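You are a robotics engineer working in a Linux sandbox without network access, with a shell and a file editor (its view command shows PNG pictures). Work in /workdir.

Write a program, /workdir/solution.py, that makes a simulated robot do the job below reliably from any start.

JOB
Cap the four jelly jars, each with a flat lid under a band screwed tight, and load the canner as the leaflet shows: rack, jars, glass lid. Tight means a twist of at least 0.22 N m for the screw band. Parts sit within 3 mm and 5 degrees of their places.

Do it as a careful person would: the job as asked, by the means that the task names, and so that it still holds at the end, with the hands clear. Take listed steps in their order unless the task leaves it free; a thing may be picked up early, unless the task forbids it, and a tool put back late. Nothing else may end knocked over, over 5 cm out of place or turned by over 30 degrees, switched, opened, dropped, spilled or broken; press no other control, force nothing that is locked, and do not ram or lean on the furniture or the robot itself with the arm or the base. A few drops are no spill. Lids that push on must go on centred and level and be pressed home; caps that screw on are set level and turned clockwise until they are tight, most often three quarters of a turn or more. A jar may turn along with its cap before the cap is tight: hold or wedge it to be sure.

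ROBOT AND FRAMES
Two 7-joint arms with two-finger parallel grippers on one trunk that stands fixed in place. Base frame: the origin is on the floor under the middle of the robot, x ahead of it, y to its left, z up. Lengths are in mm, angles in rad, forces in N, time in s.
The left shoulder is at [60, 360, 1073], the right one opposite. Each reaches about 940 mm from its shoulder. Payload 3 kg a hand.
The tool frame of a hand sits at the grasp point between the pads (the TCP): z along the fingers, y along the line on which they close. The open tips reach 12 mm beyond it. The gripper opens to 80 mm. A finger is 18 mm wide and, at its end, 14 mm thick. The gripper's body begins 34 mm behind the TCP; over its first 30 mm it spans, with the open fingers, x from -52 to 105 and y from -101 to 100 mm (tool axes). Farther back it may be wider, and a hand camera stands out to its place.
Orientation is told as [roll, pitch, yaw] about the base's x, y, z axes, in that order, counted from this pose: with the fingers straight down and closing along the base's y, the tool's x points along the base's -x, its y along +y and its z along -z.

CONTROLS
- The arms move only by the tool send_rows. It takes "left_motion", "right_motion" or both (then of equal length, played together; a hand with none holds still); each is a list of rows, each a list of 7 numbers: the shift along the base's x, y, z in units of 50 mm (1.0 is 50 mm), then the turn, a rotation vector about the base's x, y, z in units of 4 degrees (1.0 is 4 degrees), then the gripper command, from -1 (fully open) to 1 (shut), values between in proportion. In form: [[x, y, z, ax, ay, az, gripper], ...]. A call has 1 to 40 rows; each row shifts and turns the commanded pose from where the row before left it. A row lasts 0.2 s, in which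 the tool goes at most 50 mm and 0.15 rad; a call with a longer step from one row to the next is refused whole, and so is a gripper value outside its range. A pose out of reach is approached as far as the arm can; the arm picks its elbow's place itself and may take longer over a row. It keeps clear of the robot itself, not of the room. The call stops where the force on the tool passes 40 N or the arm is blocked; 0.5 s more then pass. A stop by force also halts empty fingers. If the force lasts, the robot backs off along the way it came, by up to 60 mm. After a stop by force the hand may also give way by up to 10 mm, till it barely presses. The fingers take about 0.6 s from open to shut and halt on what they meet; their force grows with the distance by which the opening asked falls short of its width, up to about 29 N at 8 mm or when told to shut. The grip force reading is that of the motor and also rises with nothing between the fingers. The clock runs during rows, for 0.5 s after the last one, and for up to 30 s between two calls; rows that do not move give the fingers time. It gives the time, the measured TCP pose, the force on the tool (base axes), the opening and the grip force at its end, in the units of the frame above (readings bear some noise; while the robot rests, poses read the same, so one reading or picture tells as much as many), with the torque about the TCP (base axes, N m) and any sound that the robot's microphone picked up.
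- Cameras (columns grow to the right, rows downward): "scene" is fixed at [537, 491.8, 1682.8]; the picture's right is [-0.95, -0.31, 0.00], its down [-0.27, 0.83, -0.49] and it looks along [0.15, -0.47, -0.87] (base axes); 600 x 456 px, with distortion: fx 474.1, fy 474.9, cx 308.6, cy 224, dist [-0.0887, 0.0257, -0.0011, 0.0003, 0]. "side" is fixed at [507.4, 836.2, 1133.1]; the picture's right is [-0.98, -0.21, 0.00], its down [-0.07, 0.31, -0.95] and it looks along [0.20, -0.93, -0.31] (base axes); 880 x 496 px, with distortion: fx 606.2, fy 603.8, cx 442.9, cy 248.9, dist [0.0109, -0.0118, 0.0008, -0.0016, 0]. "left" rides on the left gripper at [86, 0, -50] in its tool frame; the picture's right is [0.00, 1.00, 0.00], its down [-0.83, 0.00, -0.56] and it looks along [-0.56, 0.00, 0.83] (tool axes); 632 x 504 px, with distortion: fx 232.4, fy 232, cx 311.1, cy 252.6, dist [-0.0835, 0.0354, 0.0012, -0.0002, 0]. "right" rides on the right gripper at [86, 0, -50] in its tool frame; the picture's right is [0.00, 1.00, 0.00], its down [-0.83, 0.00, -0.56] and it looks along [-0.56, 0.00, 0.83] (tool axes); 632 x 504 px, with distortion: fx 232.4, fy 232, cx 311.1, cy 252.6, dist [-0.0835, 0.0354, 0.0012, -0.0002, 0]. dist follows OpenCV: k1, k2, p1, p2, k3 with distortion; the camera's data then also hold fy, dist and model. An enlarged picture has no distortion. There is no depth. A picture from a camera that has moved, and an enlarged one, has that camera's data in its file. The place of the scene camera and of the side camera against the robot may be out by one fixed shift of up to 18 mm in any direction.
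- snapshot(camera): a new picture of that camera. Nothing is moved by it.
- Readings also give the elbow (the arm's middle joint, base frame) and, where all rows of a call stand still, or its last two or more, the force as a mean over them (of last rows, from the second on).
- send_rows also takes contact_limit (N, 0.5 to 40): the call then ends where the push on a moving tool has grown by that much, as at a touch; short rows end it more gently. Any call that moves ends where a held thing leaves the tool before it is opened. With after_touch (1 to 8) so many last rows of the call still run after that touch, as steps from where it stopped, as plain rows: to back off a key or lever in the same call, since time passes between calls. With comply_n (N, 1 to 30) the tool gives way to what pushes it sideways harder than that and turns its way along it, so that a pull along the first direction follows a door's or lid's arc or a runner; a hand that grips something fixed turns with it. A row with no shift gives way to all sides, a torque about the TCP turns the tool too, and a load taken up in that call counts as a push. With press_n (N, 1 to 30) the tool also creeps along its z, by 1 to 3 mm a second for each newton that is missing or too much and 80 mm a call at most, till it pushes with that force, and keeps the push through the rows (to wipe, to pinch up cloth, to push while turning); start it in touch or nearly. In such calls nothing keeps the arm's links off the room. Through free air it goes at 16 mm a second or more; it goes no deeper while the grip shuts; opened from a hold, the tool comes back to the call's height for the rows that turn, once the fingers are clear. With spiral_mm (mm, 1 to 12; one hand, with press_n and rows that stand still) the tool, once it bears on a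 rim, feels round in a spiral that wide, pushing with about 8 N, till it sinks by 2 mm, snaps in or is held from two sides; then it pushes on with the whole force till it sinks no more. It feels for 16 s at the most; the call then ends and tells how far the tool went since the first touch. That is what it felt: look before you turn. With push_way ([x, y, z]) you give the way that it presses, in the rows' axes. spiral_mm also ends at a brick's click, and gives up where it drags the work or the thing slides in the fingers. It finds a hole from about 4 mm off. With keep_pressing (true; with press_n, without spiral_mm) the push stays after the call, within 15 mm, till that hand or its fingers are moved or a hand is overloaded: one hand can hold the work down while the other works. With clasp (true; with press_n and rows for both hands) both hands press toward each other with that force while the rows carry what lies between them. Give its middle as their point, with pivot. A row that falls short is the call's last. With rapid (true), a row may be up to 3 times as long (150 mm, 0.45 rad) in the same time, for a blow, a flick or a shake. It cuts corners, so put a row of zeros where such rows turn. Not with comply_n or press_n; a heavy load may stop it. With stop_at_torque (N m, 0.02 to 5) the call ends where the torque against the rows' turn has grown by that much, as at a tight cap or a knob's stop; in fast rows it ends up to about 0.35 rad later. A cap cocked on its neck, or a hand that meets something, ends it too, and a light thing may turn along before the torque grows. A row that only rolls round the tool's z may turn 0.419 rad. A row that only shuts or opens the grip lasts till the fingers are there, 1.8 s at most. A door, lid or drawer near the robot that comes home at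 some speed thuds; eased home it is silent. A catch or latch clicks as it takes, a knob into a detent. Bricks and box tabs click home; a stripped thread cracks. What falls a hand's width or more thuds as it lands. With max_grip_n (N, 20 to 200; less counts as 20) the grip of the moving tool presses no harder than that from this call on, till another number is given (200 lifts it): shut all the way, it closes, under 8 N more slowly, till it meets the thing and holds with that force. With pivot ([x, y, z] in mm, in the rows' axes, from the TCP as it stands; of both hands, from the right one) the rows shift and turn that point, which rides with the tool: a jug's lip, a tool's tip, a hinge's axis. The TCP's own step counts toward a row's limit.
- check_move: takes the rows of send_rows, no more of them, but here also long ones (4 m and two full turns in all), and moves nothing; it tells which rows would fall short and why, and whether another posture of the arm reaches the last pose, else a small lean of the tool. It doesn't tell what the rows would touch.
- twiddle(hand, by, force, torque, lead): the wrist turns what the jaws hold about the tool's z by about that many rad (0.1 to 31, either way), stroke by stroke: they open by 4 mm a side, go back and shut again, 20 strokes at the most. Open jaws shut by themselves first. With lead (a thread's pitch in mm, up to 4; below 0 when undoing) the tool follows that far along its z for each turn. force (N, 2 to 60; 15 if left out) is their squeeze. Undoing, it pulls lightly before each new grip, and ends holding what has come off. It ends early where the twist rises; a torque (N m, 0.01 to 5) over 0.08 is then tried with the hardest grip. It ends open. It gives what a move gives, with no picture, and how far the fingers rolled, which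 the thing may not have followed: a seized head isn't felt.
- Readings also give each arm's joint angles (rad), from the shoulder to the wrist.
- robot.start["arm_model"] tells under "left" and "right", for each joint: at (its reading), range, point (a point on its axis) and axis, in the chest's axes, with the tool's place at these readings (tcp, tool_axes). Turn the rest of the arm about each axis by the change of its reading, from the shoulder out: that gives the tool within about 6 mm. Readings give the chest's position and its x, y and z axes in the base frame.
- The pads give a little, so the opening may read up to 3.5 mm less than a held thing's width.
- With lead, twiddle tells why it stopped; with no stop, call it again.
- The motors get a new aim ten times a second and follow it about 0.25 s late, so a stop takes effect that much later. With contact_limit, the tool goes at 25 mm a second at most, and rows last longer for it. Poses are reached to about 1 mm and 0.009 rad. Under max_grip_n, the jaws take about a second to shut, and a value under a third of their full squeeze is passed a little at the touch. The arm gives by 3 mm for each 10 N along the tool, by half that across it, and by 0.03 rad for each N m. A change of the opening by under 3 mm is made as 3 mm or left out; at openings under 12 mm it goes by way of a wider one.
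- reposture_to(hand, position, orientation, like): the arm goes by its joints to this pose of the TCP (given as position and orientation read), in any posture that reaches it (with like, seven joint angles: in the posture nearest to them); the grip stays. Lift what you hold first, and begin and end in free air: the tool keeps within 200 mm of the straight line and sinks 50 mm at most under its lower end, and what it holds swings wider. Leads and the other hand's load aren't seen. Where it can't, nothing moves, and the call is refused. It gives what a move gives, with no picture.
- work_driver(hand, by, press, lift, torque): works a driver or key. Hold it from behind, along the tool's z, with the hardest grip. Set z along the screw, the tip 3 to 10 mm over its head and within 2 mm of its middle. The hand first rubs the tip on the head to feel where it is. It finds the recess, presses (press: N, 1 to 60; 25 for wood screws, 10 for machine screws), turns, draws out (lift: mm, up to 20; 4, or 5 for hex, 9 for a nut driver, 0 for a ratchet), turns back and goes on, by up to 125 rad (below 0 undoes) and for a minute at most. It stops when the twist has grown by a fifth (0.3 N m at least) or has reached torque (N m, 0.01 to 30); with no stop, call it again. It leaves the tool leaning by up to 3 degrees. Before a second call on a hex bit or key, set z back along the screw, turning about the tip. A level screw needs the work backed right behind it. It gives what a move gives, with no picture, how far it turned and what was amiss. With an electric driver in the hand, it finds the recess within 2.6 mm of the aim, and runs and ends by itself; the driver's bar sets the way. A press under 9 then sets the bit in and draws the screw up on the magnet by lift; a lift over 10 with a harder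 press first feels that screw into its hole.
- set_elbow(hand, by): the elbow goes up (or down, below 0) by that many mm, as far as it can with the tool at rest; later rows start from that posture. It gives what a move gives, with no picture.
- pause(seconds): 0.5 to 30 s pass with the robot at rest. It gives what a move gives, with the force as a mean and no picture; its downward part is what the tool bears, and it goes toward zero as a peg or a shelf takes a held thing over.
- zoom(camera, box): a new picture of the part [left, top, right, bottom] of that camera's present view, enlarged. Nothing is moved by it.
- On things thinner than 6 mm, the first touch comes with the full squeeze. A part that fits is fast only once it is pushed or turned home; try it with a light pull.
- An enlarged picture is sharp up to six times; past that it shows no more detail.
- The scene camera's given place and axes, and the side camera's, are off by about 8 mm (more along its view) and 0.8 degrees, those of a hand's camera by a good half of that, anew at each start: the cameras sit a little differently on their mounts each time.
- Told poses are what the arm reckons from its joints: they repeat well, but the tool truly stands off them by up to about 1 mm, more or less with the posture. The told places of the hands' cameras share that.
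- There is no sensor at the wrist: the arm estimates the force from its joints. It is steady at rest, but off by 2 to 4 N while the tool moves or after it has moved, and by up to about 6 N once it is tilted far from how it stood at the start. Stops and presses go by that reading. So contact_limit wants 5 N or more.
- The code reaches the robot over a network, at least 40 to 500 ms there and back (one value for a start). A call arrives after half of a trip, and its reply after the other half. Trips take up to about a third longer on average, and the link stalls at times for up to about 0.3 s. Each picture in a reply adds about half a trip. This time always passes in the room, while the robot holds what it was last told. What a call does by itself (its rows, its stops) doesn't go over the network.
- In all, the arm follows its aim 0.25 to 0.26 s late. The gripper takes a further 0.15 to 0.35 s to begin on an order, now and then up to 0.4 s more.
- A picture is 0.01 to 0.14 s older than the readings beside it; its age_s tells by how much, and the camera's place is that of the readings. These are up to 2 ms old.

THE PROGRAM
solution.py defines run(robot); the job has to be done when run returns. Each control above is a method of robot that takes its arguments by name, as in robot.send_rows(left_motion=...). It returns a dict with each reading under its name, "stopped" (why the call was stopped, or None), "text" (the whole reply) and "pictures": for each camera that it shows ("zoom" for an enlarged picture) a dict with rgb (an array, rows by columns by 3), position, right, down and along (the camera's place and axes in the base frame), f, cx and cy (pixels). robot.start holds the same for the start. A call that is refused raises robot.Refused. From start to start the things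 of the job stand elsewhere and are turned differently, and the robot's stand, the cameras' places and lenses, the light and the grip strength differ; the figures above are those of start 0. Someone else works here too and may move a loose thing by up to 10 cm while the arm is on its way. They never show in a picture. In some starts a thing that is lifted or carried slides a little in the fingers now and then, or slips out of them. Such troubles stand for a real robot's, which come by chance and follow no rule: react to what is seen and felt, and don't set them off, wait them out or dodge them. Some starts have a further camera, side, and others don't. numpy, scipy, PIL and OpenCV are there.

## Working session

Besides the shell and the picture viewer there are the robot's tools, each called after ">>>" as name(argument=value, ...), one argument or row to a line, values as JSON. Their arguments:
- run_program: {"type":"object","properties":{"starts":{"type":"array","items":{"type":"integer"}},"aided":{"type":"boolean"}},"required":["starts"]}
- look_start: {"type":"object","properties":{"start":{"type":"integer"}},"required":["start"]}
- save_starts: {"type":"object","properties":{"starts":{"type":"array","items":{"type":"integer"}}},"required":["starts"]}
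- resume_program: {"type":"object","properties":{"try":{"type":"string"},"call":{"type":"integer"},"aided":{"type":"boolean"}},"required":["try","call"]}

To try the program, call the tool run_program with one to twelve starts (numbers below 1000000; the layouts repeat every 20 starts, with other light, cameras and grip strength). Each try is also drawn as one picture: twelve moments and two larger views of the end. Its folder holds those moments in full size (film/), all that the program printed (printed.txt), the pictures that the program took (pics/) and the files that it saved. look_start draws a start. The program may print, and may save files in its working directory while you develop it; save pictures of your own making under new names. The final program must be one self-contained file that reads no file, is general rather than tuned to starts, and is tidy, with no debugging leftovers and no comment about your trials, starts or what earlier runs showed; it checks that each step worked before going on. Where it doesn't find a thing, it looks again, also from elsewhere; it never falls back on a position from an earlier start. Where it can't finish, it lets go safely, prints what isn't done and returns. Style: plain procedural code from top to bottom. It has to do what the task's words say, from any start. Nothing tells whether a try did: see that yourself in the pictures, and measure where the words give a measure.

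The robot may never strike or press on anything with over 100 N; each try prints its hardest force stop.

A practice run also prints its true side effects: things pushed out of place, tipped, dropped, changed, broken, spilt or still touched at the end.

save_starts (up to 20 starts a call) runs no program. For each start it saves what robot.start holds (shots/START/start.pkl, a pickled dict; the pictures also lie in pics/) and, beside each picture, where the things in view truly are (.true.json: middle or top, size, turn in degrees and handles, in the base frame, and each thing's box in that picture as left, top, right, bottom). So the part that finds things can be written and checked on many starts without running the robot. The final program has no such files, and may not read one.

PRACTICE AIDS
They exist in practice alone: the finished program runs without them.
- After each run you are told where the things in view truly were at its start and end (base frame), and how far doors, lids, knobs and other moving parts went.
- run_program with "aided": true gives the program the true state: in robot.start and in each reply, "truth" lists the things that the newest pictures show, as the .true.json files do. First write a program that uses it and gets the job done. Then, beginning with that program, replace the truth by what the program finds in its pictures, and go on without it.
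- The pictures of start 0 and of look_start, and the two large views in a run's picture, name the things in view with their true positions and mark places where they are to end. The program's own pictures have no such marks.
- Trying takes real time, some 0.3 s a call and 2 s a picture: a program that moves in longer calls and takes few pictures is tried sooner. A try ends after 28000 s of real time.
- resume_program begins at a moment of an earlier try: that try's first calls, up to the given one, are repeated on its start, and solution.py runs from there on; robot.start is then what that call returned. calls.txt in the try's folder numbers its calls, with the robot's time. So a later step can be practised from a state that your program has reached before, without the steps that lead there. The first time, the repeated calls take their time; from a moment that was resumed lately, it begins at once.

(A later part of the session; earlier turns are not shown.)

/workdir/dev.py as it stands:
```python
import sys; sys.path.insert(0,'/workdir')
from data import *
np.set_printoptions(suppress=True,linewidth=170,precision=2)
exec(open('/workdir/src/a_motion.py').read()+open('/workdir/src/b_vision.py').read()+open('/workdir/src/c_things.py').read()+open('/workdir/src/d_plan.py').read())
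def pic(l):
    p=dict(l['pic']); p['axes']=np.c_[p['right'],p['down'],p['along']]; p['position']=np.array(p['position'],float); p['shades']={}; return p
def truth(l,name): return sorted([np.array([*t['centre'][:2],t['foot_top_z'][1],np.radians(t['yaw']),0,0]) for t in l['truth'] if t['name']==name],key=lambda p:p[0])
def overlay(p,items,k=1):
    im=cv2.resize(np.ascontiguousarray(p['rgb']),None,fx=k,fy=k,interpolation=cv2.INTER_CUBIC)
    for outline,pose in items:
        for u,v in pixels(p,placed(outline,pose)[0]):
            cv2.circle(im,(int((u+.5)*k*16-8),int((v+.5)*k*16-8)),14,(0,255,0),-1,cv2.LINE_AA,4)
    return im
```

```bash
cd /workdir && sed -n 860,1290p solution.py
```

```text
        if look == 3 or not has_slid(hand):
            break
    if base is not None:
        check_unmoved(hand, base)
    touch = lower(hand, place, yaw, lean, beyond=7)
    if touch is None or not holds(hand, name):
        raise Setback(f"the {name} did not come to rest at its place")
    return touch


def put(hand, goal, base=None, hover=35., leeway=4.):
    """Sets the held thing down at the goal and lets go, unless it bears too high there."""
    thing = state["held"][hand]
    name, kind = thing["kind"], KINDS[thing["kind"]]
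    if bring_down(hand, goal, base, hover) > leeway:
        raise Setback(f"the {name} met something above its place")
    thing["pose"] = goal.copy()
    let_go(hand, kind["width"] + 5 if name == "capped jar" else kind["opening"])


def is_free(spot, thing):
    return all(apart(spot, other["pose"]) > 74 for other in things(*TRAY_GOODS) if other is not thing)


def free_spots(thing):
    """Poses on the tray's two outer rows that have room for the thing, the nearest first."""
    height = KINDS[thing["kind"]]["depth"] - 6.5
    spots = np.array([(x, y, height, 0, 0) for x in range(-120, 121, 10) for y in (-83, 83)])
    spots = [upright(spot) for spot in placed(spots, things("tray")[0]["pose"])[0] if is_free(spot, thing)]
    return sorted(spots, key=lambda spot: apart(spot, thing["pose"]))


def put_back(hand):
    """Empties the hand: its load goes back where it came from, or to a free spot nearby."""
    thing = state["held"][hand]
    if thing is None:
        return
    home = upright(thing["pose"], thing["pose"][3])
    goals = [home]
    if thing["kind"] in TRAY_GOODS:
        spots = [spot for spot in [home] + free_spots(thing) if is_free(spot, thing)]
        goals = [spot for spot in spots if room_at(hand, spot).max() > 0] or goals
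    for goal in goals[:1] + [spot for spot in goals if apart(spot, goals[0]) > 60][:1]:
        try:
            return put(hand, goal)
        except Setback:
            if not holds(hand, thing["kind"]):
                raise
    travel(hand, home, *posture(hand)[1:])
    here, yaw, lean = posture(hand)
    lower(hand, np.r_[here[:2], ground(here)], yaw, lean)
    let_go(hand, KINDS[thing["kind"]]["opening"])
    raise Setback(f"the {thing['kind']} was set down by touch alone")


# ---------------------------------------------------------------- capping the jars

LID_RISE = 1.5          # the top of a lid over the jar's mouth
BAND_START = 9.3        # the top of a band over the mouth, where its thread begins
THREAD_PITCH = 5.
PINCH_YAW = 0.3
TIGHT_TORQUE = 0.44     # twice what is asked, since the arm only estimates it
TWIST_PLACE = np.array([650., 250., 990.])
TWIST_YAWS = (-0.9, -2.3)
SIDE_YAW, SIDE_LEAN = np.pi / 2, 1.33
SIDE_ROUTE = ((np.array([600., -150., 1060.]), 0.), (np.array([650., -50., 1040.]), SIDE_LEAN))


def can_screw(jar, pose, margin):
    """Whether the left hand could turn all the way round on the jar at this pose."""
    place = np.r_[pose[:2], ground(pose) + KINDS["capped jar"]["depth"] + 4]
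    return (spare_reach("left", place, 0., 0.) > 3 * margin and not in_canner(pose)
            and clearances(place, 0., KINDS["capped jar"]["opening"], jar).min() > min(margin, 2.))


def bring_nearer(jar):
    spots = [spot for spot in free_spots(jar) if can_screw(jar, spot, 6.)]
    if not spots:
        raise Setback("there is no free spot to cap a jar on")
    pick("left", jar, spots[0])
    put("left", spots[0])


def fetch(jar, kind, rise):
    """Picks up the handiest lid or band for the jar; gives it and its goal, that far over the jar's top."""
    if not things(kind):
        raise Setback(f"no {kind} is in sight")
    goal = upright(locate("left", jar)[:3] + rise * UP)
    part = max(things(kind), key=lambda part: np.inf if is_held(part)
               else plan("left", part, goal)["merit"] - 0.002 * apart(part["pose"], goal))
    pick("left", part, goal)
    return part, goal


def lay_lid(jar):
    lid, goal = fetch(jar, "flat lid", LID_RISE)
    put("left", goal, jar, leeway=6.5)
    forget(lid)
    jar.update(kind="lidded jar", pose=goal)


def centre_lid(jar):
    """Pinches lid and neck together from two sides, which centres the one on the other."""
    kind = KINDS["lidded jar"]
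    put_back("left")
    locate("left", jar)
    take_hold("left", jar, kind["grip"], PINCH_YAW, 0.)
    set_opening("left", kind["opening"])
    go("left", posture("left")[0], PINCH_YAW - np.pi / 2, 0.)
    shut("left", "lidded jar")
    if reading("left", "width") > kind["width"] + 1:
        raise Setback("the lid lies askew")
    let_go("left", kind["opening"])
    jar["centred"] = True


def has_caught(jar):
    """Lifts a band that stopped high. If no lid shows under it, it has the jar on its thread and goes down again."""
    here, yaw, lean = posture("left")
    go("left", here + 35 * UP, step=8)
    rim, normals = placed(circle(22.3), jar["pose"])
    if tint(photograph("left", jar["pose"], 36), rim[normals @ heading(yaw) < -0.8]) == "gold":
        return False
    return lower("left", here, yaw, lean, beyond=5) is not None


def lay_band(jar):
    band, goal = fetch(jar, "band", BAND_START - LID_RISE)
    if bring_down("left", goal, jar) > 1.8 and not has_caught(jar):
        raise Setback("the band did not go over the jar's neck")
    let_go("left", KINDS["band"]["opening"])
    forget(band)
    jar.update(kind="capped jar", pose=goal)


def band_is_down(jar):
    return jar["pose"][2] - ground(jar["pose"]) < KINDS["capped jar"]["depth"] + 2.5


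def run_down(jar):
    """Turns the band down its thread in two long strokes, pressing lightly, until the jar turns along."""
    put_back("left")
    locate("left", jar)
    first, stroke, press = bearing("left", jar["pose"]) + WRIST_RANGE["left"][1] - 0.1, 4.9, 4.5
    take_hold("left", jar, 4., first, 0.)
    for number in range(2):
        if number:
            go("left", posture("left")[0], first, 0., turn=0.3)
            shut("left", "capped jar")
        top = posture("left")[0]
        end = top - (press + THREAD_PITCH * stroke / (2 * np.pi)) * UP
        if not (move("left", top - press * UP, step=2, pressing=True)
                and move("left", end, first - stroke, 0., turn=0.14, pressing=True)):
            raise Setback("the band jammed")
        move("left", np.r_[top[:2], reading("left", "position")[2]], step=2, pressing=True)
        set_opening("left", KINDS["capped jar"]["opening"])
    move("left", posture("left")[0] + 25 * UP, step=8)
    jar["pose"][2] = ground(jar["pose"]) + KINDS["capped jar"]["depth"]
    locate("left", jar)
    if not band_is_down(jar):
        raise Setback("the band did not go down its thread")
    jar["down"] = True


def twist_tight():
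    """Turns the band clockwise in small steps until the wrist has felt it tight three times."""
    felt = 0
    for _ in range(3):
        yaw, torque = TWIST_YAWS[0], 0.
        while yaw > TWIST_YAWS[1]:
            yaw -= 0.02 if torque > 0.15 else 0.04
            move("left", yaw=yaw, pressing=True)
            torque = reading("left", "moment")[2]
            felt += torque >= TIGHT_TORQUE
            if felt == 3:
                return
        set_opening("left", KINDS["capped jar"]["opening"])
        move("left", yaw=TWIST_YAWS[0])
        shut("left", "capped jar")
    raise Setback("the band does not tighten")


def withdraw_right():
    """Opens the right hand and takes it back from beside the left one, the way it came."""
    set_opening("right", 80)
    here = posture("right")[0]
    if here[1] > TWIST_PLACE[1] - 70:
        go("right", here - 52 * tool_axes(SIDE_YAW, SIDE_LEAN)[:, 2], step=10)
        go("right", posture("right")[0] + [0, -57, 27])
    for place, lean in SIDE_ROUTE[::-1]:
        go("right", place, SIDE_YAW, lean)


def tighten(jar):
    """Lifts the jar by its band, grips its body from the side with the right hand, and twists the band tight."""
    pick("left", jar, jar["pose"])
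    for look in range(4):
        travel("left", TWIST_PLACE - tool_axes(TWIST_YAWS[0], jar["lean"]) @ jar["offset"], TWIST_YAWS[0], jar["lean"])
        if look == 3 or not has_slid("left"):
            break
    body, fingers = TWIST_PLACE - 44.5 * UP, tool_axes(SIDE_YAW, SIDE_LEAN)[:, 2]
    state["opening"]["right"] = 80
    for place, lean in SIDE_ROUTE:
        go("right", place, SIDE_YAW, lean)
    go("right", body + [0, -110, 40], SIDE_YAW, SIDE_LEAN)
    go("right", body - 55 * fingers, SIDE_YAW, SIDE_LEAN, step=15)
    go("right", body - 3 * fingers, SIDE_YAW, SIDE_LEAN, step=8)
    shut("right", "capped jar")
    twist_tight()
    jar["tight"] = True
    withdraw_right()
    put_back("left")


def is_well_placed(jar):
    return can_screw(jar, jar["pose"], 3. if jar["kind"] == "open jar" else 0.5)


def urgency(jar):
    """Orders the jars: the one in the hand first, then the one farthest along, then the handiest."""
    return is_held(jar), JARS.index(jar["kind"]), is_well_placed(jar), -jar["pose"][0]


def cap_jars():
    """Takes the jars through their stages, one at a time: lid, band, run down, tighten."""
    park("right")
    if not state["mount"]["left"].any():
        calibrate_left()
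    refresh("left", "canner")
    take_stock()
    for _ in range(40):
        waiting = [jar for jar in things(*JARS) if not jar.get("tight")]
        if not waiting:
            break
        jar = max(waiting, key=urgency)
        if jar.get("down"):
            tighten(jar)
        elif is_held(jar) or not is_well_placed(jar):
            bring_nearer(jar)
        elif jar["kind"] == "open jar":
            lay_lid(jar)
        elif jar["kind"] == "lidded jar" and not jar.get("centred"):
            centre_lid(jar)
        elif jar["kind"] == "lidded jar":
            lay_band(jar)
        else:
            run_down(jar)
    put_back("left")
    if sum(bool(jar.get("tight")) for jar in things("capped jar")) != 4:
        raise Setback("not all four jars are capped")


# ---------------------------------------------------------------- loading the canner

def find_canner():
    """Measures the canner anew, with the right hand unless that holds something."""
    if state["held"]["right"] is None:
        locate("right", refresh("right", "canner"))
    else:
        park("right")
        locate("left", refresh("left", "canner"))
        park("left")


def correction_for(miss):
    """How to shift the aim after a small miss: by half of it only, since it is partly scatter."""
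    most = np.array([1., 1., 0., 0.012, 0., 0.])
    return np.clip(-miss / 2, -most, most)


def seat_with_right(kind, hover, leeway):
    """Carries the rack or the glass lid to its seat, and again until it is measured to sit there."""
    park("left")
    if not state["mount"]["right"].any():
        calibrate_right()
    canner, thing = things("canner")[0], refresh("right", kind)
    correction = np.zeros(6)
    for leeway in leeway + 0.25 * np.arange(5):
        covered = kind == "glass lid" and not is_held(thing) and apart(thing["pose"], canner["pose"]) < 150
        if not covered:
            find_canner()
        if in_canner(thing["pose"]) and not is_held(thing):
            miss = locate("right", thing) - seat(thing)
            if np.hypot(*miss[:2]) < leeway and abs(miss[2]) < 4 and abs(miss[3]) < leeway / 70:
                return
            correction += correction_for(miss)
        pick("right", thing, seat(thing))
        thing["carried"] = True
        if covered:
            find_canner()
        put("right", seat(thing) + correction, canner, hover)
    raise Setback(f"the {kind} does not sit at its place")


def place_rack():
    seat_with_right("rack", 115, 1.)


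def stands_in(jar, pocket, leeway):
    return apart(jar["pose"], pocket) < leeway and jar["pose"][2] < pocket[2] + 4


def load_jar(hand, jar, pocket):
    """Sets the jar in the pocket, and again with a corrected aim until it is measured to stand in its middle."""
    park("left" if hand == "right" else "right")
    rack = things("rack")[0]
    locate(hand, things("canner")[0])
    locate(hand, rack)
    pocket = min(pockets(), key=lambda other: apart(other, pocket))
    goal = pocket.copy()
    for leeway in (1.5, 1.8, 2.1):
        pick(hand, jar, goal)
        put(hand, goal, rack, 115)
        goal += correction_for(locate(hand, jar) - pocket)
        if stands_in(jar, pocket, leeway):
            jar["loaded"] = True
            return
    raise Setback("the jar does not stand in its pocket")


def survey_load():
    """Finds the canner, the rack and the jars anew, and notes which jars stand in their pockets."""
    park("right")
    locate("left", refresh("left", "canner"))
    rack = things("rack")[0]
    rack["pose"] = seat(rack)
    take_stock()
    locate("left", rack)
    for jar in things("capped jar"):
        if in_canner(jar["pose"]) and not is_held(jar):
            locate("left", jar)
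            jar["loaded"] = any(stands_in(jar, pocket, 2.1) for pocket in pockets())


def load_jars():
    """Fills the rack's pockets, the farthest first, each with the hand and the jar that suit it best."""
    if state["unsure"]:
        survey_load()
    for _ in range(4):
        waiting = [jar for jar in things("capped jar") if not jar.get("loaded")]
        waiting = ([jar for jar in waiting if is_held(jar)]
                   or [jar for jar in waiting if in_canner(jar["pose"])][:1] or waiting)
        if not waiting:
            break
        others = [jar["pose"] for jar in things("capped jar") if jar is not waiting[0] and not is_held(jar)]
        free = [pocket for pocket in pockets() if all(apart(pocket, other) > 45 for other in others)] or pockets()
        if in_canner(waiting[0]["pose"]):
            pocket = min(free, key=lambda pocket: apart(pocket, waiting[0]["pose"]))
        else:
            pocket = max(free, key=lambda pocket: apart(pocket, SHOULDER["left"]))
        ways = [(plan(hand, jar, pocket)["merit"] + (hand == "left") + 0.001 * jar["pose"][0], hand, jar)
                for jar in waiting for hand in ("left", "right") if not is_held(jar) or state["held"][hand] is jar]
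        _, hand, jar = max(ways, key=lambda way: way[0])
        load_jar(hand, jar, pocket)
    if sum(bool(jar.get("loaded")) for jar in things("capped jar")) != 4:
        raise Setback("not all four jars are in the rack")


def place_glass():
    seat_with_right("glass lid", 35, 1.8)


# ---------------------------------------------------------------- the whole job

def recover():
    """After a setback: finds out what the hands still hold, frees the empty ones and lifts them clear."""
    if posture("right")[2] > 0.6:
        if state["held"]["left"] is not None and holds("right", "capped jar"):
            set_opening("left", 0)
        withdraw_right()
    for hand, held in state["held"].items():
        set_opening(hand, state["opening"][hand], 20 if held is not None and held["kind"] == "flat lid" else 200)
        if held is not None and not holds(hand, held["kind"]):
            held["pose"][:2] = posture(hand)[0][:2]
            state["held"][hand] = held = None
        if held is None:
            set_opening(hand, min(80., max(state["opening"][hand], reading(hand, "width") + 6)))
        travel(hand, *posture(hand))
        if held is not None:
            held["setbacks"] += 1
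            if held["setbacks"] > 1:
                put_back(hand)


def attempt(step):
    """Does a step of the job; after a setback it recovers, looks again and goes on from there."""
    state["unsure"] = False
    for _ in range(12):
        try:
            if state["unsure"]:
                recover()
            step()
            return True
        except (Setback, state["robot"].Refused) as reason:
            print(f"Setback: {reason}.")
            state["unsure"] = True
    return False


def clear_hands():
    for hand in ("right", "left"):
        put_back(hand)
        park(hand)


def give_up():
    recover()
    clear_hands()


def run(robot):
    state.update(robot=robot, readings=dict(robot.start), things=[], opening={"left": 80, "right": 80},
                 held={"left": None, "right": None}, mount={"left": np.zeros(6), "right": np.zeros(6)},
                 cast={"left": 0.15, "right": 0.15})
    state["aim"] = {"left": tool("left"), "right": tool("right")}
    steps = [("capping the jars", cap_jars), ("putting the rack in", place_rack), ("loading the jars", load_jars),
             ("putting the glass lid on", place_glass), ("clearing the hands", clear_hands)]
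    while steps and attempt(steps[0][1]):
        del steps[0]
    if steps:
        attempt(give_up)
        print("Not done: " + ", ".join(name for name, _ in steps) + ".")
    else:
        print("Done: the jars are capped and the canner is loaded.")
```

>>> run_program(
  starts=[311,312,313,314,315,316,317,318,300,309,308,302],
  aided=false,
)

```text
start 311: the program ran to its end; ended at 1228 s after 744 calls; force stops 0; side effects: none; picture: runs/027_start311/film.png
truly, at the start (base frame, mm): enamel canner middle [705.0, -20.0, 800.0], turned -3.0 degrees; jar rack middle [659.0, -264.0, 792.0], turned -89.0 degrees; glass canner lid middle [840.0, -400.0, 771.0], turned -90.0 degrees; grape jelly jar middle [623.0, 179.0, 784.0], turned -88.0 degrees; flat jar lid middle [620.0, 262.0, 765.0], turned -88.0 degrees; grape jelly jar middle [703.0, 182.0, 784.0], turned -88.0 degrees; flat jar lid middle [700.0, 265.0, 765.0], turned -88.0 degrees; grape jelly jar middle [783.0, 185.0, 784.0], turned -88.0 degrees; flat jar lid middle [779.0, 268.0, 765.0], turned -88.0 degrees; grape jelly jar middle [862.0, 188.0, 784.0], turned -88.0 degrees; flat jar lid middle [859.0, 271.0, 765.0], turned -88.0 degrees; screw band middle [616.0, 345.0, 761.0], turned -88.0 degrees; screw band middle [696.0, 348.0, 761.0], turned -88.0 degrees; screw band middle [776.0, 351.0, 761.0], turned -88.0 degrees; screw band middle [856.0, 354.0, 761.0], turned -88.0 degrees; canning tray middle [739.0, 266.0, 756.0], turned -88.0 degrees
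truly, at the end (base frame, mm): enamel canner middle [760.0, -72.0, 800.0], turned -2.0 degrees; jar rack middle [760.0, -72.0, 796.0], turned -92.0 degrees; glass canner lid middle [760.0, -72.0, 864.0], turned -90.0 degrees; grape jelly jar middle [799.0, -114.0, 787.0], turned -41.0 degrees; flat jar lid middle [799.0, -114.0, 817.0], turned -42.0 degrees; grape jelly jar middle [722.0, -31.0, 787.0], turned -110.0 degrees; flat jar lid middle [721.0, -31.0, 817.0], turned -111.0 degrees; grape jelly jar middle [802.0, -32.0, 787.0], turned -46.0 degrees; flat jar lid middle [801.0, -33.0, 817.0], turned -46.0 degrees; grape jelly jar middle [720.0, -111.0, 787.0], turned -44.0 degrees; flat jar lid middle [720.0, -112.0, 817.0], turned -45.0 degrees; screw band middle [722.0, -31.0, 812.0], turned 153.0 degrees; screw band middle [799.0, -114.0, 812.0], turned -137.0 degrees; screw band middle [802.0, -32.0, 812.0], turned -142.0 degrees; screw band middle [720.0, -111.0, 812.0], turned -142.0 degrees; canning tray middle [740.0, 267.0, 756.0], turned -88.0 degrees
Done: the jars are capped and the canner is loaded.

start 312: the program ran to its end; ended at 1292 s after 758 calls; force stops 0; side effects: none; picture: runs/027_start312/film.png
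truly, at the start (base frame, mm): enamel canner middle [745.0, -24.0, 800.0], turned -3.0 degrees; jar rack middle [654.0, -251.0, 792.0], turned -84.0 degrees; glass canner lid middle [843.0, -402.0, 771.0], turned -89.0 degrees; grape jelly jar middle [618.0, 199.0, 784.0], turned -95.0 degrees; flat jar lid middle [625.0, 282.0, 765.0], turned -95.0 degrees; grape jelly jar middle [697.0, 192.0, 784.0], turned -95.0 degrees; flat jar lid middle [705.0, 274.0, 765.0], turned -95.0 degrees; grape jelly jar middle [777.0, 184.0, 784.0], turned -95.0 degrees; flat jar lid middle [784.0, 267.0, 765.0], turned -95.0 degrees; grape jelly jar middle [857.0, 177.0, 784.0], turned -95.0 degrees; flat jar lid middle [864.0, 260.0, 765.0], turned -95.0 degrees; screw band middle [633.0, 364.0, 761.0], turned -95.0 degrees; screw band middle [712.0, 357.0, 761.0], turned -95.0 degrees; screw band middle [792.0, 350.0, 761.0], turned -95.0 degrees; screw band middle [872.0, 342.0, 761.0], turned -95.0 degrees; canning tray middle [745.0, 271.0, 756.0], turned -95.0 degrees
truly, at the end (base frame, mm): enamel canner middle [686.0, -28.0, 800.0], turned -4.0 degrees; jar rack middle [686.0, -28.0, 796.0], turned -93.0 degrees; glass canner lid middle [686.0, -28.0, 864.0], turned -89.0 degrees; grape jelly jar middle [648.0, 14.0, 787.0], turned -160.0 degrees; flat jar lid middle [648.0, 14.0, 817.0], turned -160.0 degrees; grape jelly jar middle [643.0, -66.0, 787.0], turned -65.0 degrees; flat jar lid middle [643.0, -66.0, 817.0], turned -65.0 degrees; grape jelly jar middle [728.0, 9.0, 787.0], turned -67.0 degrees; flat jar lid middle [728.0, 9.0, 817.0], turned -68.0 degrees; grape jelly jar middle [724.0, -71.0, 787.0], turned -107.0 degrees; flat jar lid middle [724.0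, -71.0, 817.0], turned -113.0 degrees; screw band middle [728.0, 9.0, 812.0], turned -164.0 degrees; screw band middle [648.0, 14.0, 812.0], turned 104.0 degrees; screw band middle [643.0, -66.0, 812.0], turned -160.0 degrees; screw band middle [724.0, -71.0, 812.0], turned 153.0 degrees; canning tray middle [745.0, 271.0, 756.0], turned -95.0 degrees
Setback: the left arm was stopped on its way.
Done: the jars are capped and the canner is loaded.

start 313: the program ran to its end; ended at 1305 s after 776 calls; force stops 0; side effects: none; picture: runs/027_start313/film.png
truly, at the start (base frame, mm): enamel canner middle [773.0, -20.0, 800.0], turned 4.0 degrees; jar rack middle [654.0, -270.0, 792.0], turned -88.0 degrees; glass canner lid middle [840.0, -400.0, 771.0], turned -90.0 degrees; grape jelly jar middle [623.0, 167.0, 784.0], turned -88.0 degrees; flat jar lid middle [620.0, 250.0, 765.0], turned -88.0 degrees; grape jelly jar middle [703.0, 170.0, 784.0], turned -88.0 degrees; flat jar lid middle [700.0, 253.0, 765.0], turned -88.0 degrees; grape jelly jar middle [783.0, 173.0, 784.0], turned -88.0 degrees; flat jar lid middle [780.0, 256.0, 765.0], turned -88.0 degrees; grape jelly jar middle [863.0, 175.0, 784.0], turned -88.0 degrees; flat jar lid middle [860.0, 258.0, 765.0], turned -88.0 degrees; screw band middle [617.0, 333.0, 761.0], turned -88.0 degrees; screw band middle [697.0, 336.0, 761.0], turned -88.0 degrees; screw band middle [777.0, 339.0, 761.0], turned -88.0 degrees; screw band middle [857.0, 341.0, 761.0], turned -88.0 degrees; canning tray middle [740.0, 254.0, 756.0], turned -88.0 degrees
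truly, at the end (base frame, mm): enamel canner middle [773.0, -19.0, 800.0], turned 4.0 degrees; jar rack middle [772.0, -19.0, 796.0], turned -86.0 degrees; glass canner lid middle [771.0, -19.0, 864.0], turned -90.0 degrees; grape jelly jar middle [813.0, -56.0, 787.0], turned 162.0 degrees; flat jar lid middle [813.0, -57.0, 817.0], turned 163.0 degrees; grape jelly jar middle [729.0, 17.0, 787.0], turned -76.0 degrees; flat jar lid middle [729.0, 16.0, 817.0], turned -75.0 degrees; grape jelly jar middle [811.0, 22.0, 787.0], turned 130.0 degrees; flat jar lid middle [811.0, 22.0, 817.0], turned 130.0 degrees; grape jelly jar middle [735.0, -61.0, 787.0], turned -23.0 degrees; flat jar lid middle [735.0, -61.0, 817.0], turned -22.0 degrees; screw band middle [811.0, 22.0, 812.0], turned 35.0 degrees; screw band middle [813.0, -56.0, 812.0], turned 68.0 degrees; screw band middle [729.0, 17.0, 812.0], turned -170.0 degrees; screw band middle [735.0, -61.0, 812.0], turned -116.0 degrees; canning tray middle [741.0, 254.0, 756.0], turned -88.0 degrees
Setback: the capped jar did not come along.
Done: the jars are capped and the canner is loaded.

start 314: the program ran to its end; ended at 1256 s after 743 calls; force stops 0; side effects: none; picture: runs/027_start314/film.png
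truly, at the start (base frame, mm): enamel canner middle [730.0, -26.0, 800.0], turned -2.0 degrees; jar rack middle [649.0, -273.0, 792.0], turned -92.0 degrees; glass canner lid middle [840.0, -400.0, 771.0], turned -90.0 degrees; grape jelly jar middle [610.0, 204.0, 784.0], turned -93.0 degrees; flat jar lid middle [614.0, 287.0, 765.0], turned -93.0 degrees; grape jelly jar middle [690.0, 200.0, 784.0], turned -93.0 degrees; flat jar lid middle [694.0, 283.0, 765.0], turned -93.0 degrees; grape jelly jar middle [770.0, 196.0, 784.0], turned -93.0 degrees; flat jar lid middle [774.0, 279.0, 765.0], turned -93.0 degrees; grape jelly jar middle [850.0, 192.0, 784.0], turned -93.0 degrees; flat jar lid middle [854.0, 275.0, 765.0], turned -93.0 degrees; screw band middle [618.0, 370.0, 761.0], turned -93.0 degrees; screw band middle [698.0, 366.0, 761.0], turned -93.0 degrees; screw band middle [778.0, 362.0, 761.0], turned -93.0 degrees; screw band middle [858.0, 358.0, 761.0], turned -93.0 degrees; canning tray middle [734.0, 281.0, 756.0], turned -93.0 degrees
truly, at the end (base frame, mm): enamel canner middle [730.0, -26.0, 800.0], turned -2.0 degrees; jar rack middle [730.0, -26.0, 796.0], turned -93.0 degrees; glass canner lid middle [730.0, -25.0, 864.0], turned -90.0 degrees; grape jelly jar middle [768.0, -68.0, 787.0], turned -64.0 degrees; flat jar lid middle [769.0, -67.0, 817.0], turned -65.0 degrees; grape jelly jar middle [692.0, 16.0, 787.0], turned -154.0 degrees; flat jar lid middle [692.0, 16.0, 817.0], turned -154.0 degrees; grape jelly jar middle [689.0, -64.0, 787.0], turned -68.0 degrees; flat jar lid middle [688.0, -64.0, 817.0], turned -68.0 degrees; grape jelly jar middle [771.0, 12.0, 787.0], turned -69.0 degrees; flat jar lid middle [772.0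, 12.0, 817.0], turned -70.0 degrees; screw band middle [689.0, -64.0, 812.0], turned -164.0 degrees; screw band middle [768.0, -68.0, 812.0], turned -159.0 degrees; screw band middle [692.0, 16.0, 812.0], turned 109.0 degrees; screw band middle [771.0, 12.0, 812.0], turned -164.0 degrees; canning tray middle [734.0, 281.0, 756.0], turned -93.0 degrees
Done: the jars are capped and the canner is loaded.

start 315: the program ran to its end; ended at 1412 s after 776 calls; force stops 0; side effects: none; picture: runs/027_start315/film.png
truly, at the start (base frame, mm): enamel canner middle [747.0, -25.0, 800.0], turned 0.0 degrees; jar rack middle [646.0, -274.0, 792.0], turned -94.0 degrees; glass canner lid middle [840.0, -400.0, 771.0], turned -90.0 degrees; grape jelly jar middle [610.0, 167.0, 784.0], turned -92.0 degrees; flat jar lid middle [612.0, 249.0, 765.0], turned -92.0 degrees; grape jelly jar middle [690.0, 164.0, 784.0], turned -92.0 degrees; flat jar lid middle [692.0, 247.0, 765.0], turned -92.0 degrees; grape jelly jar middle [770.0, 162.0, 784.0], turned -92.0 degrees; flat jar lid middle [772.0, 245.0, 765.0], turned -92.0 degrees; grape jelly jar middle [850.0, 160.0, 784.0], turned -92.0 degrees; flat jar lid middle [852.0, 243.0, 765.0], turned -92.0 degrees; screw band middle [614.0, 332.0, 761.0], turned -92.0 degrees; screw band middle [694.0, 330.0, 761.0], turned -92.0 degrees; screw band middle [774.0, 328.0, 761.0], turned -92.0 degrees; screw band middle [854.0, 326.0, 761.0], turned -92.0 degrees
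truly, at the end (base frame, mm): enamel canner middle [654.0, -1.0, 800.0], turned 1.0 degrees; jar rack middle [655.0, -1.0, 796.0], turned -89.0 degrees; glass canner lid middle [654.0, -1.0, 864.0], turned -90.0 degrees; grape jelly jar middle [614.0, 39.0, 787.0], turned -156.0 degrees; flat jar lid middle [615.0, 39.0, 817.0], turned -162.0 degrees; grape jelly jar middle [615.0, -41.0, 787.0], turned -53.0 degrees; flat jar lid middle [616.0, -40.0, 817.0], turned -47.0 degrees; grape jelly jar middle [693.0, 40.0, 787.0], turned -146.0 degrees; flat jar lid middle [694.0, 40.0, 817.0], turned -147.0 degrees; grape jelly jar middle [695.0, -40.0, 787.0], turned -96.0 degrees; flat jar lid middle [694.0, -40.0, 817.0], turned -100.0 degrees; screw band middle [693.0, 40.0, 812.0], turned 118.0 degrees; screw band middle [614.0, 39.0, 812.0], turned 108.0 degrees; screw band middle [615.0, -41.0, 812.0], turned -145.0 degrees; screw band middle [695.0, -40.0, 812.0], turned 169.0 degrees; canning tray middle [732.0, 246.0, 756.0], turned -92.0 degrees
Setback: the left arm was stopped on its way.
Done: the jars are capped and the canner is loaded.

start 316: the program ran to its end; ended at 1394 s after 764 calls; force stops 0; side effects: none; picture: runs/027_start316/film.png
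truly, at the start (base frame, mm): enamel canner middle [730.0, -24.0, 800.0], turned 3.0 degrees; jar rack middle [652.0, -254.0, 792.0], turned -91.0 degrees; glass canner lid middle [840.0, -400.0, 771.0], turned -90.0 degrees; grape jelly jar middle [621.0, 165.0, 784.0], turned -94.0 degrees; flat jar lid middle [626.0, 248.0, 765.0], turned -94.0 degrees; grape jelly jar middle [701.0, 160.0, 784.0], turned -94.0 degrees; flat jar lid middle [706.0, 243.0, 765.0], turned -94.0 degrees; grape jelly jar middle [781.0, 155.0, 784.0], turned -94.0 degrees; flat jar lid middle [786.0, 238.0, 765.0], turned -94.0 degrees; grape jelly jar middle [860.0, 150.0, 784.0], turned -94.0 degrees; flat jar lid middle [866.0, 233.0, 765.0], turned -94.0 degrees; screw band middle [631.0, 330.0, 761.0], turned -94.0 degrees; screw band middle [711.0, 325.0, 761.0], turned -94.0 degrees; screw band middle [791.0, 320.0, 761.0], turned -94.0 degrees; screw band middle [871.0, 315.0, 761.0], turned -94.0 degrees
truly, at the end (base frame, mm): enamel canner middle [730.0, -24.0, 800.0], turned 3.0 degrees; jar rack middle [730.0, -24.0, 796.0], turned -88.0 degrees; glass canner lid middle [731.0, -24.0, 864.0], turned -90.0 degrees; grape jelly jar middle [772.0, -63.0, 787.0], turned -59.0 degrees; flat jar lid middle [773.0, -62.0, 817.0], turned -59.0 degrees; grape jelly jar middle [688.0, 14.0, 787.0], turned -147.0 degrees; flat jar lid middle [688.0, 14.0, 817.0], turned -148.0 degrees; grape jelly jar middle [692.0, -66.0, 787.0], turned -60.0 degrees; flat jar lid middle [692.0, -66.0, 817.0], turned -61.0 degrees; grape jelly jar middle [768.0, 17.0, 787.0], turned -74.0 degrees; flat jar lid middle [769.0, 17.0, 817.0], turned -75.0 degrees; screw band middle [692.0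, -66.0, 812.0], turned -155.0 degrees; screw band middle [772.0, -63.0, 812.0], turned -154.0 degrees; screw band middle [688.0, 14.0, 812.0], turned 118.0 degrees; screw band middle [768.0, 17.0, 812.0], turned -170.0 degrees; canning tray middle [746.0, 240.0, 756.0], turned -94.0 degrees
Done: the jars are capped and the canner is loaded.

start 317: the program ran to its end; ended at 1699 s after 848 calls; force stops 0; side effects: none; picture: runs/027_start317/film.png
truly, at the start (base frame, mm): enamel canner middle [740.0, -31.0, 800.0], turned -1.0 degrees; jar rack middle [645.0, -277.0, 792.0], turned -90.0 degrees; glass canner lid middle [840.0, -400.0, 771.0], turned -90.0 degrees; grape jelly jar middle [625.0, 170.0, 784.0], turned -92.0 degrees; flat jar lid middle [629.0, 253.0, 765.0], turned -92.0 degrees; grape jelly jar middle [705.0, 167.0, 784.0], turned -92.0 degrees; flat jar lid middle [709.0, 250.0, 765.0], turned -92.0 degrees; grape jelly jar middle [785.0, 163.0, 784.0], turned -92.0 degrees; flat jar lid middle [789.0, 246.0, 765.0], turned -92.0 degrees; grape jelly jar middle [865.0, 160.0, 784.0], turned -92.0 degrees; flat jar lid middle [868.0, 243.0, 765.0], turned -92.0 degrees; screw band middle [632.0, 336.0, 761.0], turned -92.0 degrees; screw band middle [712.0, 332.0, 761.0], turned -92.0 degrees; screw band middle [792.0, 329.0, 761.0], turned -92.0 degrees; screw band middle [872.0, 326.0, 761.0], turned -92.0 degrees; canning tray middle [749.0, 248.0, 756.0], turned -92.0 degrees
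truly, at the end (base frame, mm): enamel canner middle [740.0, -31.0, 800.0], turned -1.0 degrees; jar rack middle [740.0, -30.0, 796.0], turned -91.0 degrees; glass canner lid middle [740.0, -29.0, 864.0], turned -90.0 degrees; grape jelly jar middle [779.0, -71.0, 787.0], turned -58.0 degrees; flat jar lid middle [779.0, -71.0, 817.0], turned -58.0 degrees; grape jelly jar middle [699.0, 11.0, 787.0], turned -127.0 degrees; flat jar lid middle [698.0, 11.0, 817.0], turned -127.0 degrees; grape jelly jar middle [698.0, -70.0, 787.0], turned 78.0 degrees; flat jar lid middle [698.0, -70.0, 817.0], turned 77.0 degrees; grape jelly jar middle [780.0, 9.0, 787.0], turned -66.0 degrees; flat jar lid middle [780.0, 10.0, 817.0], turned -67.0 degrees; screw band middle [698.0, -70.0, 812.0], turned -20.0 degrees; screw band middle [779.0, -71.0, 812.0], turned -153.0 degrees; screw band middle [699.0, 11.0, 812.0], turned 137.0 degrees; screw band middle [780.0, 9.0, 812.0], turned -161.0 degrees; canning tray middle [749.0, 248.0, 756.0], turned -92.0 degrees
Setback: the band has moved.
Setback: the left arm was stopped on its way.
Setback: the left arm was stopped on its way.
Done: the jars are capped and the canner is loaded.

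start 318: the program ran to its end; ended at 1260 s after 732 calls; force stops 0; side effects: none; picture: runs/027_start318/film.png
truly, at the start (base frame, mm): enamel canner middle [739.0, -26.0, 800.0], turned -1.0 degrees; jar rack middle [646.0, -244.0, 792.0], turned -91.0 degrees; glass canner lid middle [840.0, -400.0, 771.0], turned -90.0 degrees; grape jelly jar middle [629.0, 178.0, 784.0], turned -89.0 degrees; flat jar lid middle [628.0, 261.0, 765.0], turned -89.0 degrees; grape jelly jar middle [709.0, 180.0, 784.0], turned -89.0 degrees; flat jar lid middle [708.0, 263.0, 765.0], turned -89.0 degrees; grape jelly jar middle [789.0, 181.0, 784.0], turned -89.0 degrees; flat jar lid middle [788.0, 264.0, 765.0], turned -89.0 degrees; grape jelly jar middle [869.0, 183.0, 784.0], turned -89.0 degrees; flat jar lid middle [868.0, 266.0, 765.0], turned -89.0 degrees; screw band middle [626.0, 344.0, 761.0], turned -89.0 degrees; screw band middle [706.0, 346.0, 761.0], turned -89.0 degrees; screw band middle [786.0, 347.0, 761.0], turned -89.0 degrees; screw band middle [866.0, 349.0, 761.0], turned -89.0 degrees; canning tray middle [748.0, 264.0, 756.0], turned -89.0 degrees
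truly, at the end (base frame, mm): enamel canner middle [739.0, -26.0, 800.0], turned -1.0 degrees; jar rack middle [739.0, -27.0, 796.0], turned -91.0 degrees; glass canner lid middle [740.0, -27.0, 864.0], turned -90.0 degrees; grape jelly jar middle [777.0, -69.0, 787.0], turned -53.0 degrees; flat jar lid middle [777.0, -70.0, 817.0], turned -52.0 degrees; grape jelly jar middle [701.0, 14.0, 787.0], turned -129.0 degrees; flat jar lid middle [701.0, 14.0, 817.0], turned -129.0 degrees; grape jelly jar middle [780.0, 12.0, 787.0], turned 99.0 degrees; flat jar lid middle [780.0, 12.0, 817.0], turned 99.0 degrees; grape jelly jar middle [699.0, -66.0, 787.0], turned -70.0 degrees; flat jar lid middle [699.0, -65.0, 817.0], turned -72.0 degrees; screw band middle [780.0, 12.0, 812.0], turned 4.0 degrees; screw band middle [777.0, -69.0, 812.0], turned -148.0 degrees; screw band middle [701.0, 14.0, 812.0], turned 136.0 degrees; screw band middle [699.0, -66.0, 812.0], turned -168.0 degrees; canning tray middle [748.0, 264.0, 756.0], turned -89.0 degrees
Done: the jars are capped and the canner is loaded.

start 300: the program ran to its end; ended at 1694 s after 891 calls; force stops 0; side effects: none; picture: runs/027_start300/film.png
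truly, at the start (base frame, mm): enamel canner middle [697.0, -32.0, 800.0], turned 3.0 degrees; jar rack middle [650.0, -278.0, 792.0], turned -89.0 degrees; glass canner lid middle [840.0, -400.0, 771.0], turned -90.0 degrees; grape jelly jar middle [619.0, 172.0, 784.0], turned -92.0 degrees; flat jar lid middle [621.0, 255.0, 765.0], turned -92.0 degrees; grape jelly jar middle [699.0, 170.0, 784.0], turned -92.0 degrees; flat jar lid middle [701.0, 253.0, 765.0], turned -92.0 degrees; grape jelly jar middle [779.0, 167.0, 784.0], turned -92.0 degrees; flat jar lid middle [781.0, 250.0, 765.0], turned -92.0 degrees; grape jelly jar middle [859.0, 165.0, 784.0], turned -92.0 degrees; flat jar lid middle [861.0, 248.0, 765.0], turned -92.0 degrees; screw band middle [624.0, 338.0, 761.0], turned -92.0 degrees; screw band middle [704.0, 336.0, 761.0], turned -92.0 degrees; screw band middle [784.0, 333.0, 761.0], turned -92.0 degrees; screw band middle [864.0, 331.0, 761.0], turned -92.0 degrees; canning tray middle [741.0, 251.0, 756.0], turned -92.0 degrees
truly, at the end (base frame, mm): enamel canner middle [697.0, -32.0, 800.0], turned 3.0 degrees; jar rack middle [697.0, -31.0, 796.0], turned -87.0 degrees; glass canner lid middle [696.0, -31.0, 864.0], turned -87.0 degrees; grape jelly jar middle [655.0, 7.0, 787.0], turned -151.0 degrees; flat jar lid middle [655.0, 6.0, 817.0], turned -151.0 degrees; grape jelly jar middle [658.0, -74.0, 787.0], turned -49.0 degrees; flat jar lid middle [658.0, -74.0, 817.0], turned -49.0 degrees; grape jelly jar middle [735.0, 10.0, 787.0], turned 7.0 degrees; flat jar lid middle [735.0, 10.0, 817.0], turned 7.0 degrees; grape jelly jar middle [739.0, -69.0, 787.0], turned 61.0 degrees; flat jar lid middle [739.0, -69.0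, 817.0], turned 59.0 degrees; screw band middle [735.0, 10.0, 812.0], turned -90.0 degrees; screw band middle [655.0, 7.0, 812.0], turned 113.0 degrees; screw band middle [658.0, -74.0, 812.0], turned -145.0 degrees; screw band middle [739.0, -69.0, 812.0], turned -36.0 degrees; canning tray middle [742.0, 252.0, 756.0], turned -92.0 degrees
Setback: the capped jar did not come along.
Setback: the capped jar did not come along.
Setback: the glass lid did not come along.
Setback: the right arm was stopped on its way.
Done: the jars are capped and the canner is loaded.

start 309: the program ran to its end; ended at 1313 s after 747 calls; force stops 0; side effects: none; picture: runs/027_start309/film.png
truly, at the start (base frame, mm): enamel canner middle [727.0, -23.0, 800.0], turned 0.0 degrees; jar rack middle [650.0, -252.0, 792.0], turned -86.0 degrees; glass canner lid middle [840.0, -400.0, 771.0], turned -90.0 degrees; grape jelly jar middle [614.0, 181.0, 784.0], turned -92.0 degrees; flat jar lid middle [617.0, 263.0, 765.0], turned -92.0 degrees; grape jelly jar middle [694.0, 177.0, 784.0], turned -92.0 degrees; flat jar lid middle [697.0, 260.0, 765.0], turned -92.0 degrees; grape jelly jar middle [774.0, 174.0, 784.0], turned -92.0 degrees; flat jar lid middle [777.0, 257.0, 765.0], turned -92.0 degrees; grape jelly jar middle [854.0, 171.0, 784.0], turned -92.0 degrees; flat jar lid middle [857.0, 254.0, 765.0], turned -92.0 degrees; screw band middle [620.0, 346.0, 761.0], turned -92.0 degrees; screw band middle [700.0, 343.0, 761.0], turned -92.0 degrees; screw band middle [780.0, 340.0, 761.0], turned -92.0 degrees; screw band middle [860.0, 337.0, 761.0], turned -92.0 degrees; canning tray middle [737.0, 259.0, 756.0], turned -92.0 degrees
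truly, at the end (base frame, mm): enamel canner middle [727.0, -23.0, 800.0], turned 0.0 degrees; jar rack middle [727.0, -24.0, 796.0], turned -90.0 degrees; glass canner lid middle [727.0, -25.0, 864.0], turned -90.0 degrees; grape jelly jar middle [767.0, -65.0, 787.0], turned -58.0 degrees; flat jar lid middle [767.0, -65.0, 817.0], turned -59.0 degrees; grape jelly jar middle [687.0, 16.0, 787.0], turned -135.0 degrees; flat jar lid middle [687.0, 16.0, 817.0], turned -136.0 degrees; grape jelly jar middle [687.0, -64.0, 787.0], turned -93.0 degrees; flat jar lid middle [687.0, -64.0, 817.0], turned -94.0 degrees; grape jelly jar middle [769.0, 16.0, 787.0], turned -74.0 degrees; flat jar lid middle [768.0, 16.0, 817.0], turned -72.0 degrees; screw band middle [687.0, -64.0, 812.0], turned 171.0 degrees; screw band middle [767.0, -65.0, 812.0], turned -153.0 degrees; screw band middle [687.0, 16.0, 812.0], turned 130.0 degrees; screw band middle [769.0, 16.0, 812.0], turned -167.0 degrees; canning tray middle [737.0, 259.0, 756.0], turned -92.0 degrees
Done: the jars are capped and the canner is loaded.

start 308: the program ran to its end; ended at 1339 s after 757 calls; force stops 0; side effects: none; picture: runs/027_start308/film.png
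truly, at the start (base frame, mm): enamel canner middle [763.0, -15.0, 800.0], turned -2.0 degrees; jar rack middle [656.0, -275.0, 792.0], turned -88.0 degrees; glass canner lid middle [840.0, -400.0, 771.0], turned -90.0 degrees; grape jelly jar middle [618.0, 164.0, 784.0], turned -91.0 degrees; flat jar lid middle [619.0, 247.0, 765.0], turned -91.0 degrees; grape jelly jar middle [698.0, 163.0, 784.0], turned -91.0 degrees; flat jar lid middle [699.0, 246.0, 765.0], turned -91.0 degrees; grape jelly jar middle [778.0, 161.0, 784.0], turned -91.0 degrees; flat jar lid middle [779.0, 244.0, 765.0], turned -91.0 degrees; grape jelly jar middle [858.0, 159.0, 784.0], turned -91.0 degrees; flat jar lid middle [859.0, 242.0, 765.0], turned -91.0 degrees; screw band middle [621.0, 330.0, 761.0], turned -91.0 degrees; screw band middle [701.0, 328.0, 761.0], turned -91.0 degrees; screw band middle [781.0, 327.0, 761.0], turned -91.0 degrees; screw band middle [861.0, 325.0, 761.0], turned -91.0 degrees; canning tray middle [739.0, 245.0, 756.0], turned -91.0 degrees
truly, at the end (base frame, mm): enamel canner middle [763.0, -15.0, 800.0], turned -2.0 degrees; jar rack middle [762.0, -14.0, 796.0], turned -92.0 degrees; glass canner lid middle [762.0, -14.0, 864.0], turned -90.0 degrees; grape jelly jar middle [802.0, -56.0, 787.0], turned 150.0 degrees; flat jar lid middle [802.0, -56.0, 817.0], turned 149.0 degrees; grape jelly jar middle [723.0, 28.0, 787.0], turned 9.0 degrees; flat jar lid middle [723.0, 28.0, 817.0], turned 9.0 degrees; grape jelly jar middle [720.0, -53.0, 787.0], turned -61.0 degrees; flat jar lid middle [721.0, -52.0, 817.0], turned -61.0 degrees; grape jelly jar middle [802.0, 26.0, 787.0], turned 61.0 degrees; flat jar lid middle [802.0,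 26.0, 817.0], turned 61.0 degrees; screw band middle [720.0, -53.0, 812.0], turned -157.0 degrees; screw band middle [802.0, -56.0, 812.0], turned 53.0 degrees; screw band middle [723.0, 28.0, 812.0], turned -87.0 degrees; screw band middle [802.0, 26.0, 812.0], turned -34.0 degrees; canning tray middle [740.0, 245.0, 756.0], turned -91.0 degrees
truly, parts that move: spray bottle trigger turns from 0 (shut) to 20 (open) degrees: -0 at the start, -0 to -0 on the way, -0 at the end
Done: the jars are capped and the canner is loaded.

start 302: the program ran to its end; ended at 1274 s after 719 calls; force stops 0; side effects: none; picture: runs/027_start302/film.png
truly, at the start (base frame, mm): enamel canner middle [771.0, 14.0, 800.0], turned 2.0 degrees; jar rack middle [646.0, -258.0, 792.0], turned -93.0 degrees; glass canner lid middle [840.0, -400.0, 771.0], turned -90.0 degrees; grape jelly jar middle [614.0, 186.0, 784.0], turned -91.0 degrees; flat jar lid middle [616.0, 269.0, 765.0], turned -91.0 degrees; grape jelly jar middle [694.0, 184.0, 784.0], turned -91.0 degrees; flat jar lid middle [696.0, 267.0, 765.0], turned -91.0 degrees; grape jelly jar middle [774.0, 182.0, 784.0], turned -91.0 degrees; flat jar lid middle [776.0, 265.0, 765.0], turned -91.0 degrees; grape jelly jar middle [854.0, 181.0, 784.0], turned -91.0 degrees; flat jar lid middle [856.0, 264.0, 765.0], turned -91.0 degrees; screw band middle [617.0, 352.0, 761.0], turned -91.0 degrees; screw band middle [697.0, 350.0, 761.0], turned -91.0 degrees; screw band middle [777.0, 348.0, 761.0], turned -91.0 degrees; screw band middle [857.0, 347.0, 761.0], turned -91.0 degrees; canning tray middle [736.0, 266.0, 756.0], turned -91.0 degrees
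truly, at the end (base frame, mm): enamel canner middle [771.0, 14.0, 800.0], turned 2.0 degrees; jar rack middle [772.0, 14.0, 796.0], turned -88.0 degrees; glass canner lid middle [769.0, 14.0, 864.0], turned 38.0 degrees; grape jelly jar middle [730.0, 53.0, 787.0], turned -132.0 degrees; flat jar lid middle [730.0, 52.0, 817.0], turned -133.0 degrees; grape jelly jar middle [813.0, -25.0, 787.0], turned -95.0 degrees; flat jar lid middle [813.0, -25.0, 817.0], turned -95.0 degrees; grape jelly jar middle [732.0, -28.0, 787.0], turned -123.0 degrees; flat jar lid middle [733.0, -28.0, 817.0], turned -124.0 degrees; grape jelly jar middle [809.0, 55.0, 787.0], turned 65.0 degrees; flat jar lid middle [809.0, 55.0, 817.0], turned 64.0 degrees; screw band middle [732.0, -28.0, 812.0], turned 139.0 degrees; screw band middle [730.0, 53.0, 812.0], turned 132.0 degrees; screw band middle [813.0, -25.0, 812.0], turned 171.0 degrees; screw band middle [809.0, 55.0, 812.0], turned -32.0 degrees; canning tray middle [736.0, 266.0, 756.0], turned -91.0 degrees
Done: the jars are capped and the canner is loaded.
```

```bash
cd /workdir && cp solution.py sol_027.py && cat t28.py; ls runs/027_start312 | head -20; ls runs/027_start312/pics | wc -l; head -c 1500 runs/027_start312/calls.txt; grep -n -i -E "stop|touch|contact" runs/027_start312/calls.txt | head -5
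```

```text
from dev import *
import sys
A=[]
for run in sorted(glob.glob(f'runs/{sys.argv[1]}_*')):
    L=[l for l in load(run) if 'pose' in l]; o=[]
    for l in L:
        if l['where']=='load_jar/locate':
            if l['kind']=='canner': c=l
            if l['kind']=='rack': r=l
            if l['kind'].startswith('capped'):
                def near(p,q): 
                    P=placed(np.c_[POCKETS,np.zeros((4,3))],p)[0]; return min(P,key=lambda x:apart(x,q))[:2]
                j=l['pose']; m=j[:2]-near(r['pose'],j); mc=j[:2]-near(c['pose'],j)
                row=[*m,*mc,*(r['pose'][:2]-c['pose'][:2])]
                if l['truth']:
                    T=lambda x:np.array([*x['truth'][0]['centre'],np.radians(x['truth'][0]['yaw']),0,0])
                    row+=[*(T(l)[:2]-near(T(r),j)),*(T(l)[:2]-near(T(c),j)),*(j[:2]-T(l)[:2]),*(r['pose'][:2]-T(r)[:2]),*(c['pose'][:2]-T(c)[:2]),*(T(r)[:2]-T(c)[:2])]
                A.append(row); o.append(f"{np.hypot(*m):.1f}/{np.hypot(*row[6:8]):.1f}/{np.hypot(*row[8:10]):.1f}")
    print(run[5:],*o,'rack-canner',np.round(row[4:6],1),row[-2:])
A=np.array(A)
for i,n in enumerate('meas_vs_rack meas_vs_canner meas_rack-canner true_vs_rack true_vs_canner jar_err rack_err canner_err true_rack-canner'.split()):
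    v=A[:,2*i:2*i+2]; print(n,'mean',v.mean(0),'sd',v.std(0),'max',np.hypot(*v.T).max().round(1))
print('corr',np.corrcoef(A[:,0:2].ravel(),A[:,6:8].ravel())[0,1], 'sd diff',(A[:,0:2]-A[:,6:8]).std(0))
calls.txt
film
film.png
pics
printed.txt
solution.py
330
1 2.6 s send_rows
2 5.4 s send_rows
3 5.6 s zoom
4 11.5 s send_rows
5 11.6 s zoom
6 14.1 s send_rows
7 14.2 s zoom
8 17.3 s send_rows
9 17.4 s zoom
10 20.3 s send_rows
11 20.5 s zoom
12 23.1 s send_rows
13 23.2 s zoom
14 26.3 s send_rows
15 26.4 s zoom
16 29.2 s send_rows
17 29.4 s zoom
18 34.7 s send_rows
19 34.9 s zoom
20 39.3 s send_rows
21 39.5 s zoom
22 43.4 s send_rows
23 43.5 s zoom
24 46.7 s send_rows
25 46.8 s zoom
26 49.7 s send_rows
27 49.9 s zoom
28 56.2 s send_rows
29 56.4 s zoom
30 58.1 s send_rows
31 58.2 s zoom
32 60.0 s send_rows
33 63.4 s send_rows
34 63.5 s zoom
35 65.7 s send_rows
36 66.9 s send_rows
37 68.2 s send_rows
38 70.4 s send_rows
39 71.9 s send_rows
40 73.7 s send_rows
41 75.2 s send_rows
42 76.8 s send_rows
43 76.9 s zoom
44 77.5 s zoom
45 79.4 s send_rows
46 80.6 s send_rows
47 82.5 s send_rows
48 83.8 s send_rows
49 85.4 s send_rows
50 86.7 s send_rows
51 88.1 s send_rows
52 88.2 s zoom
53 91.3 s send_rows
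54 93.0 s send_rows
55 93.1 s zoom
56 95.2 s send_rows
57 96.5 s send_rows
58 97.9 s send_rows
59 100.1 s send_rows
60 101.1 s send_rows
61 104.5 s send_rows
62 106.3 s send_rows
63 107.5 s send_rows
64 109.2 s send_rows
65 110.4 s send_rows
66 112.0 s send_rows
67 112.2 s zoom
68 114.8 s send_rows
69 115.0 s zoom
70 116.6 s send_rows
71 120.1 s send_rows
72 120.3 s zoom
73 122.4 s send_rows
74 123.7 s send_rows
75 125.1 s send_rows
76 126.8 s send_rows
77 128.3 s send_rows
78 130.2 s send_rows
79 132.5 s send_rows
80 134.2 s send_rows
81 13
```

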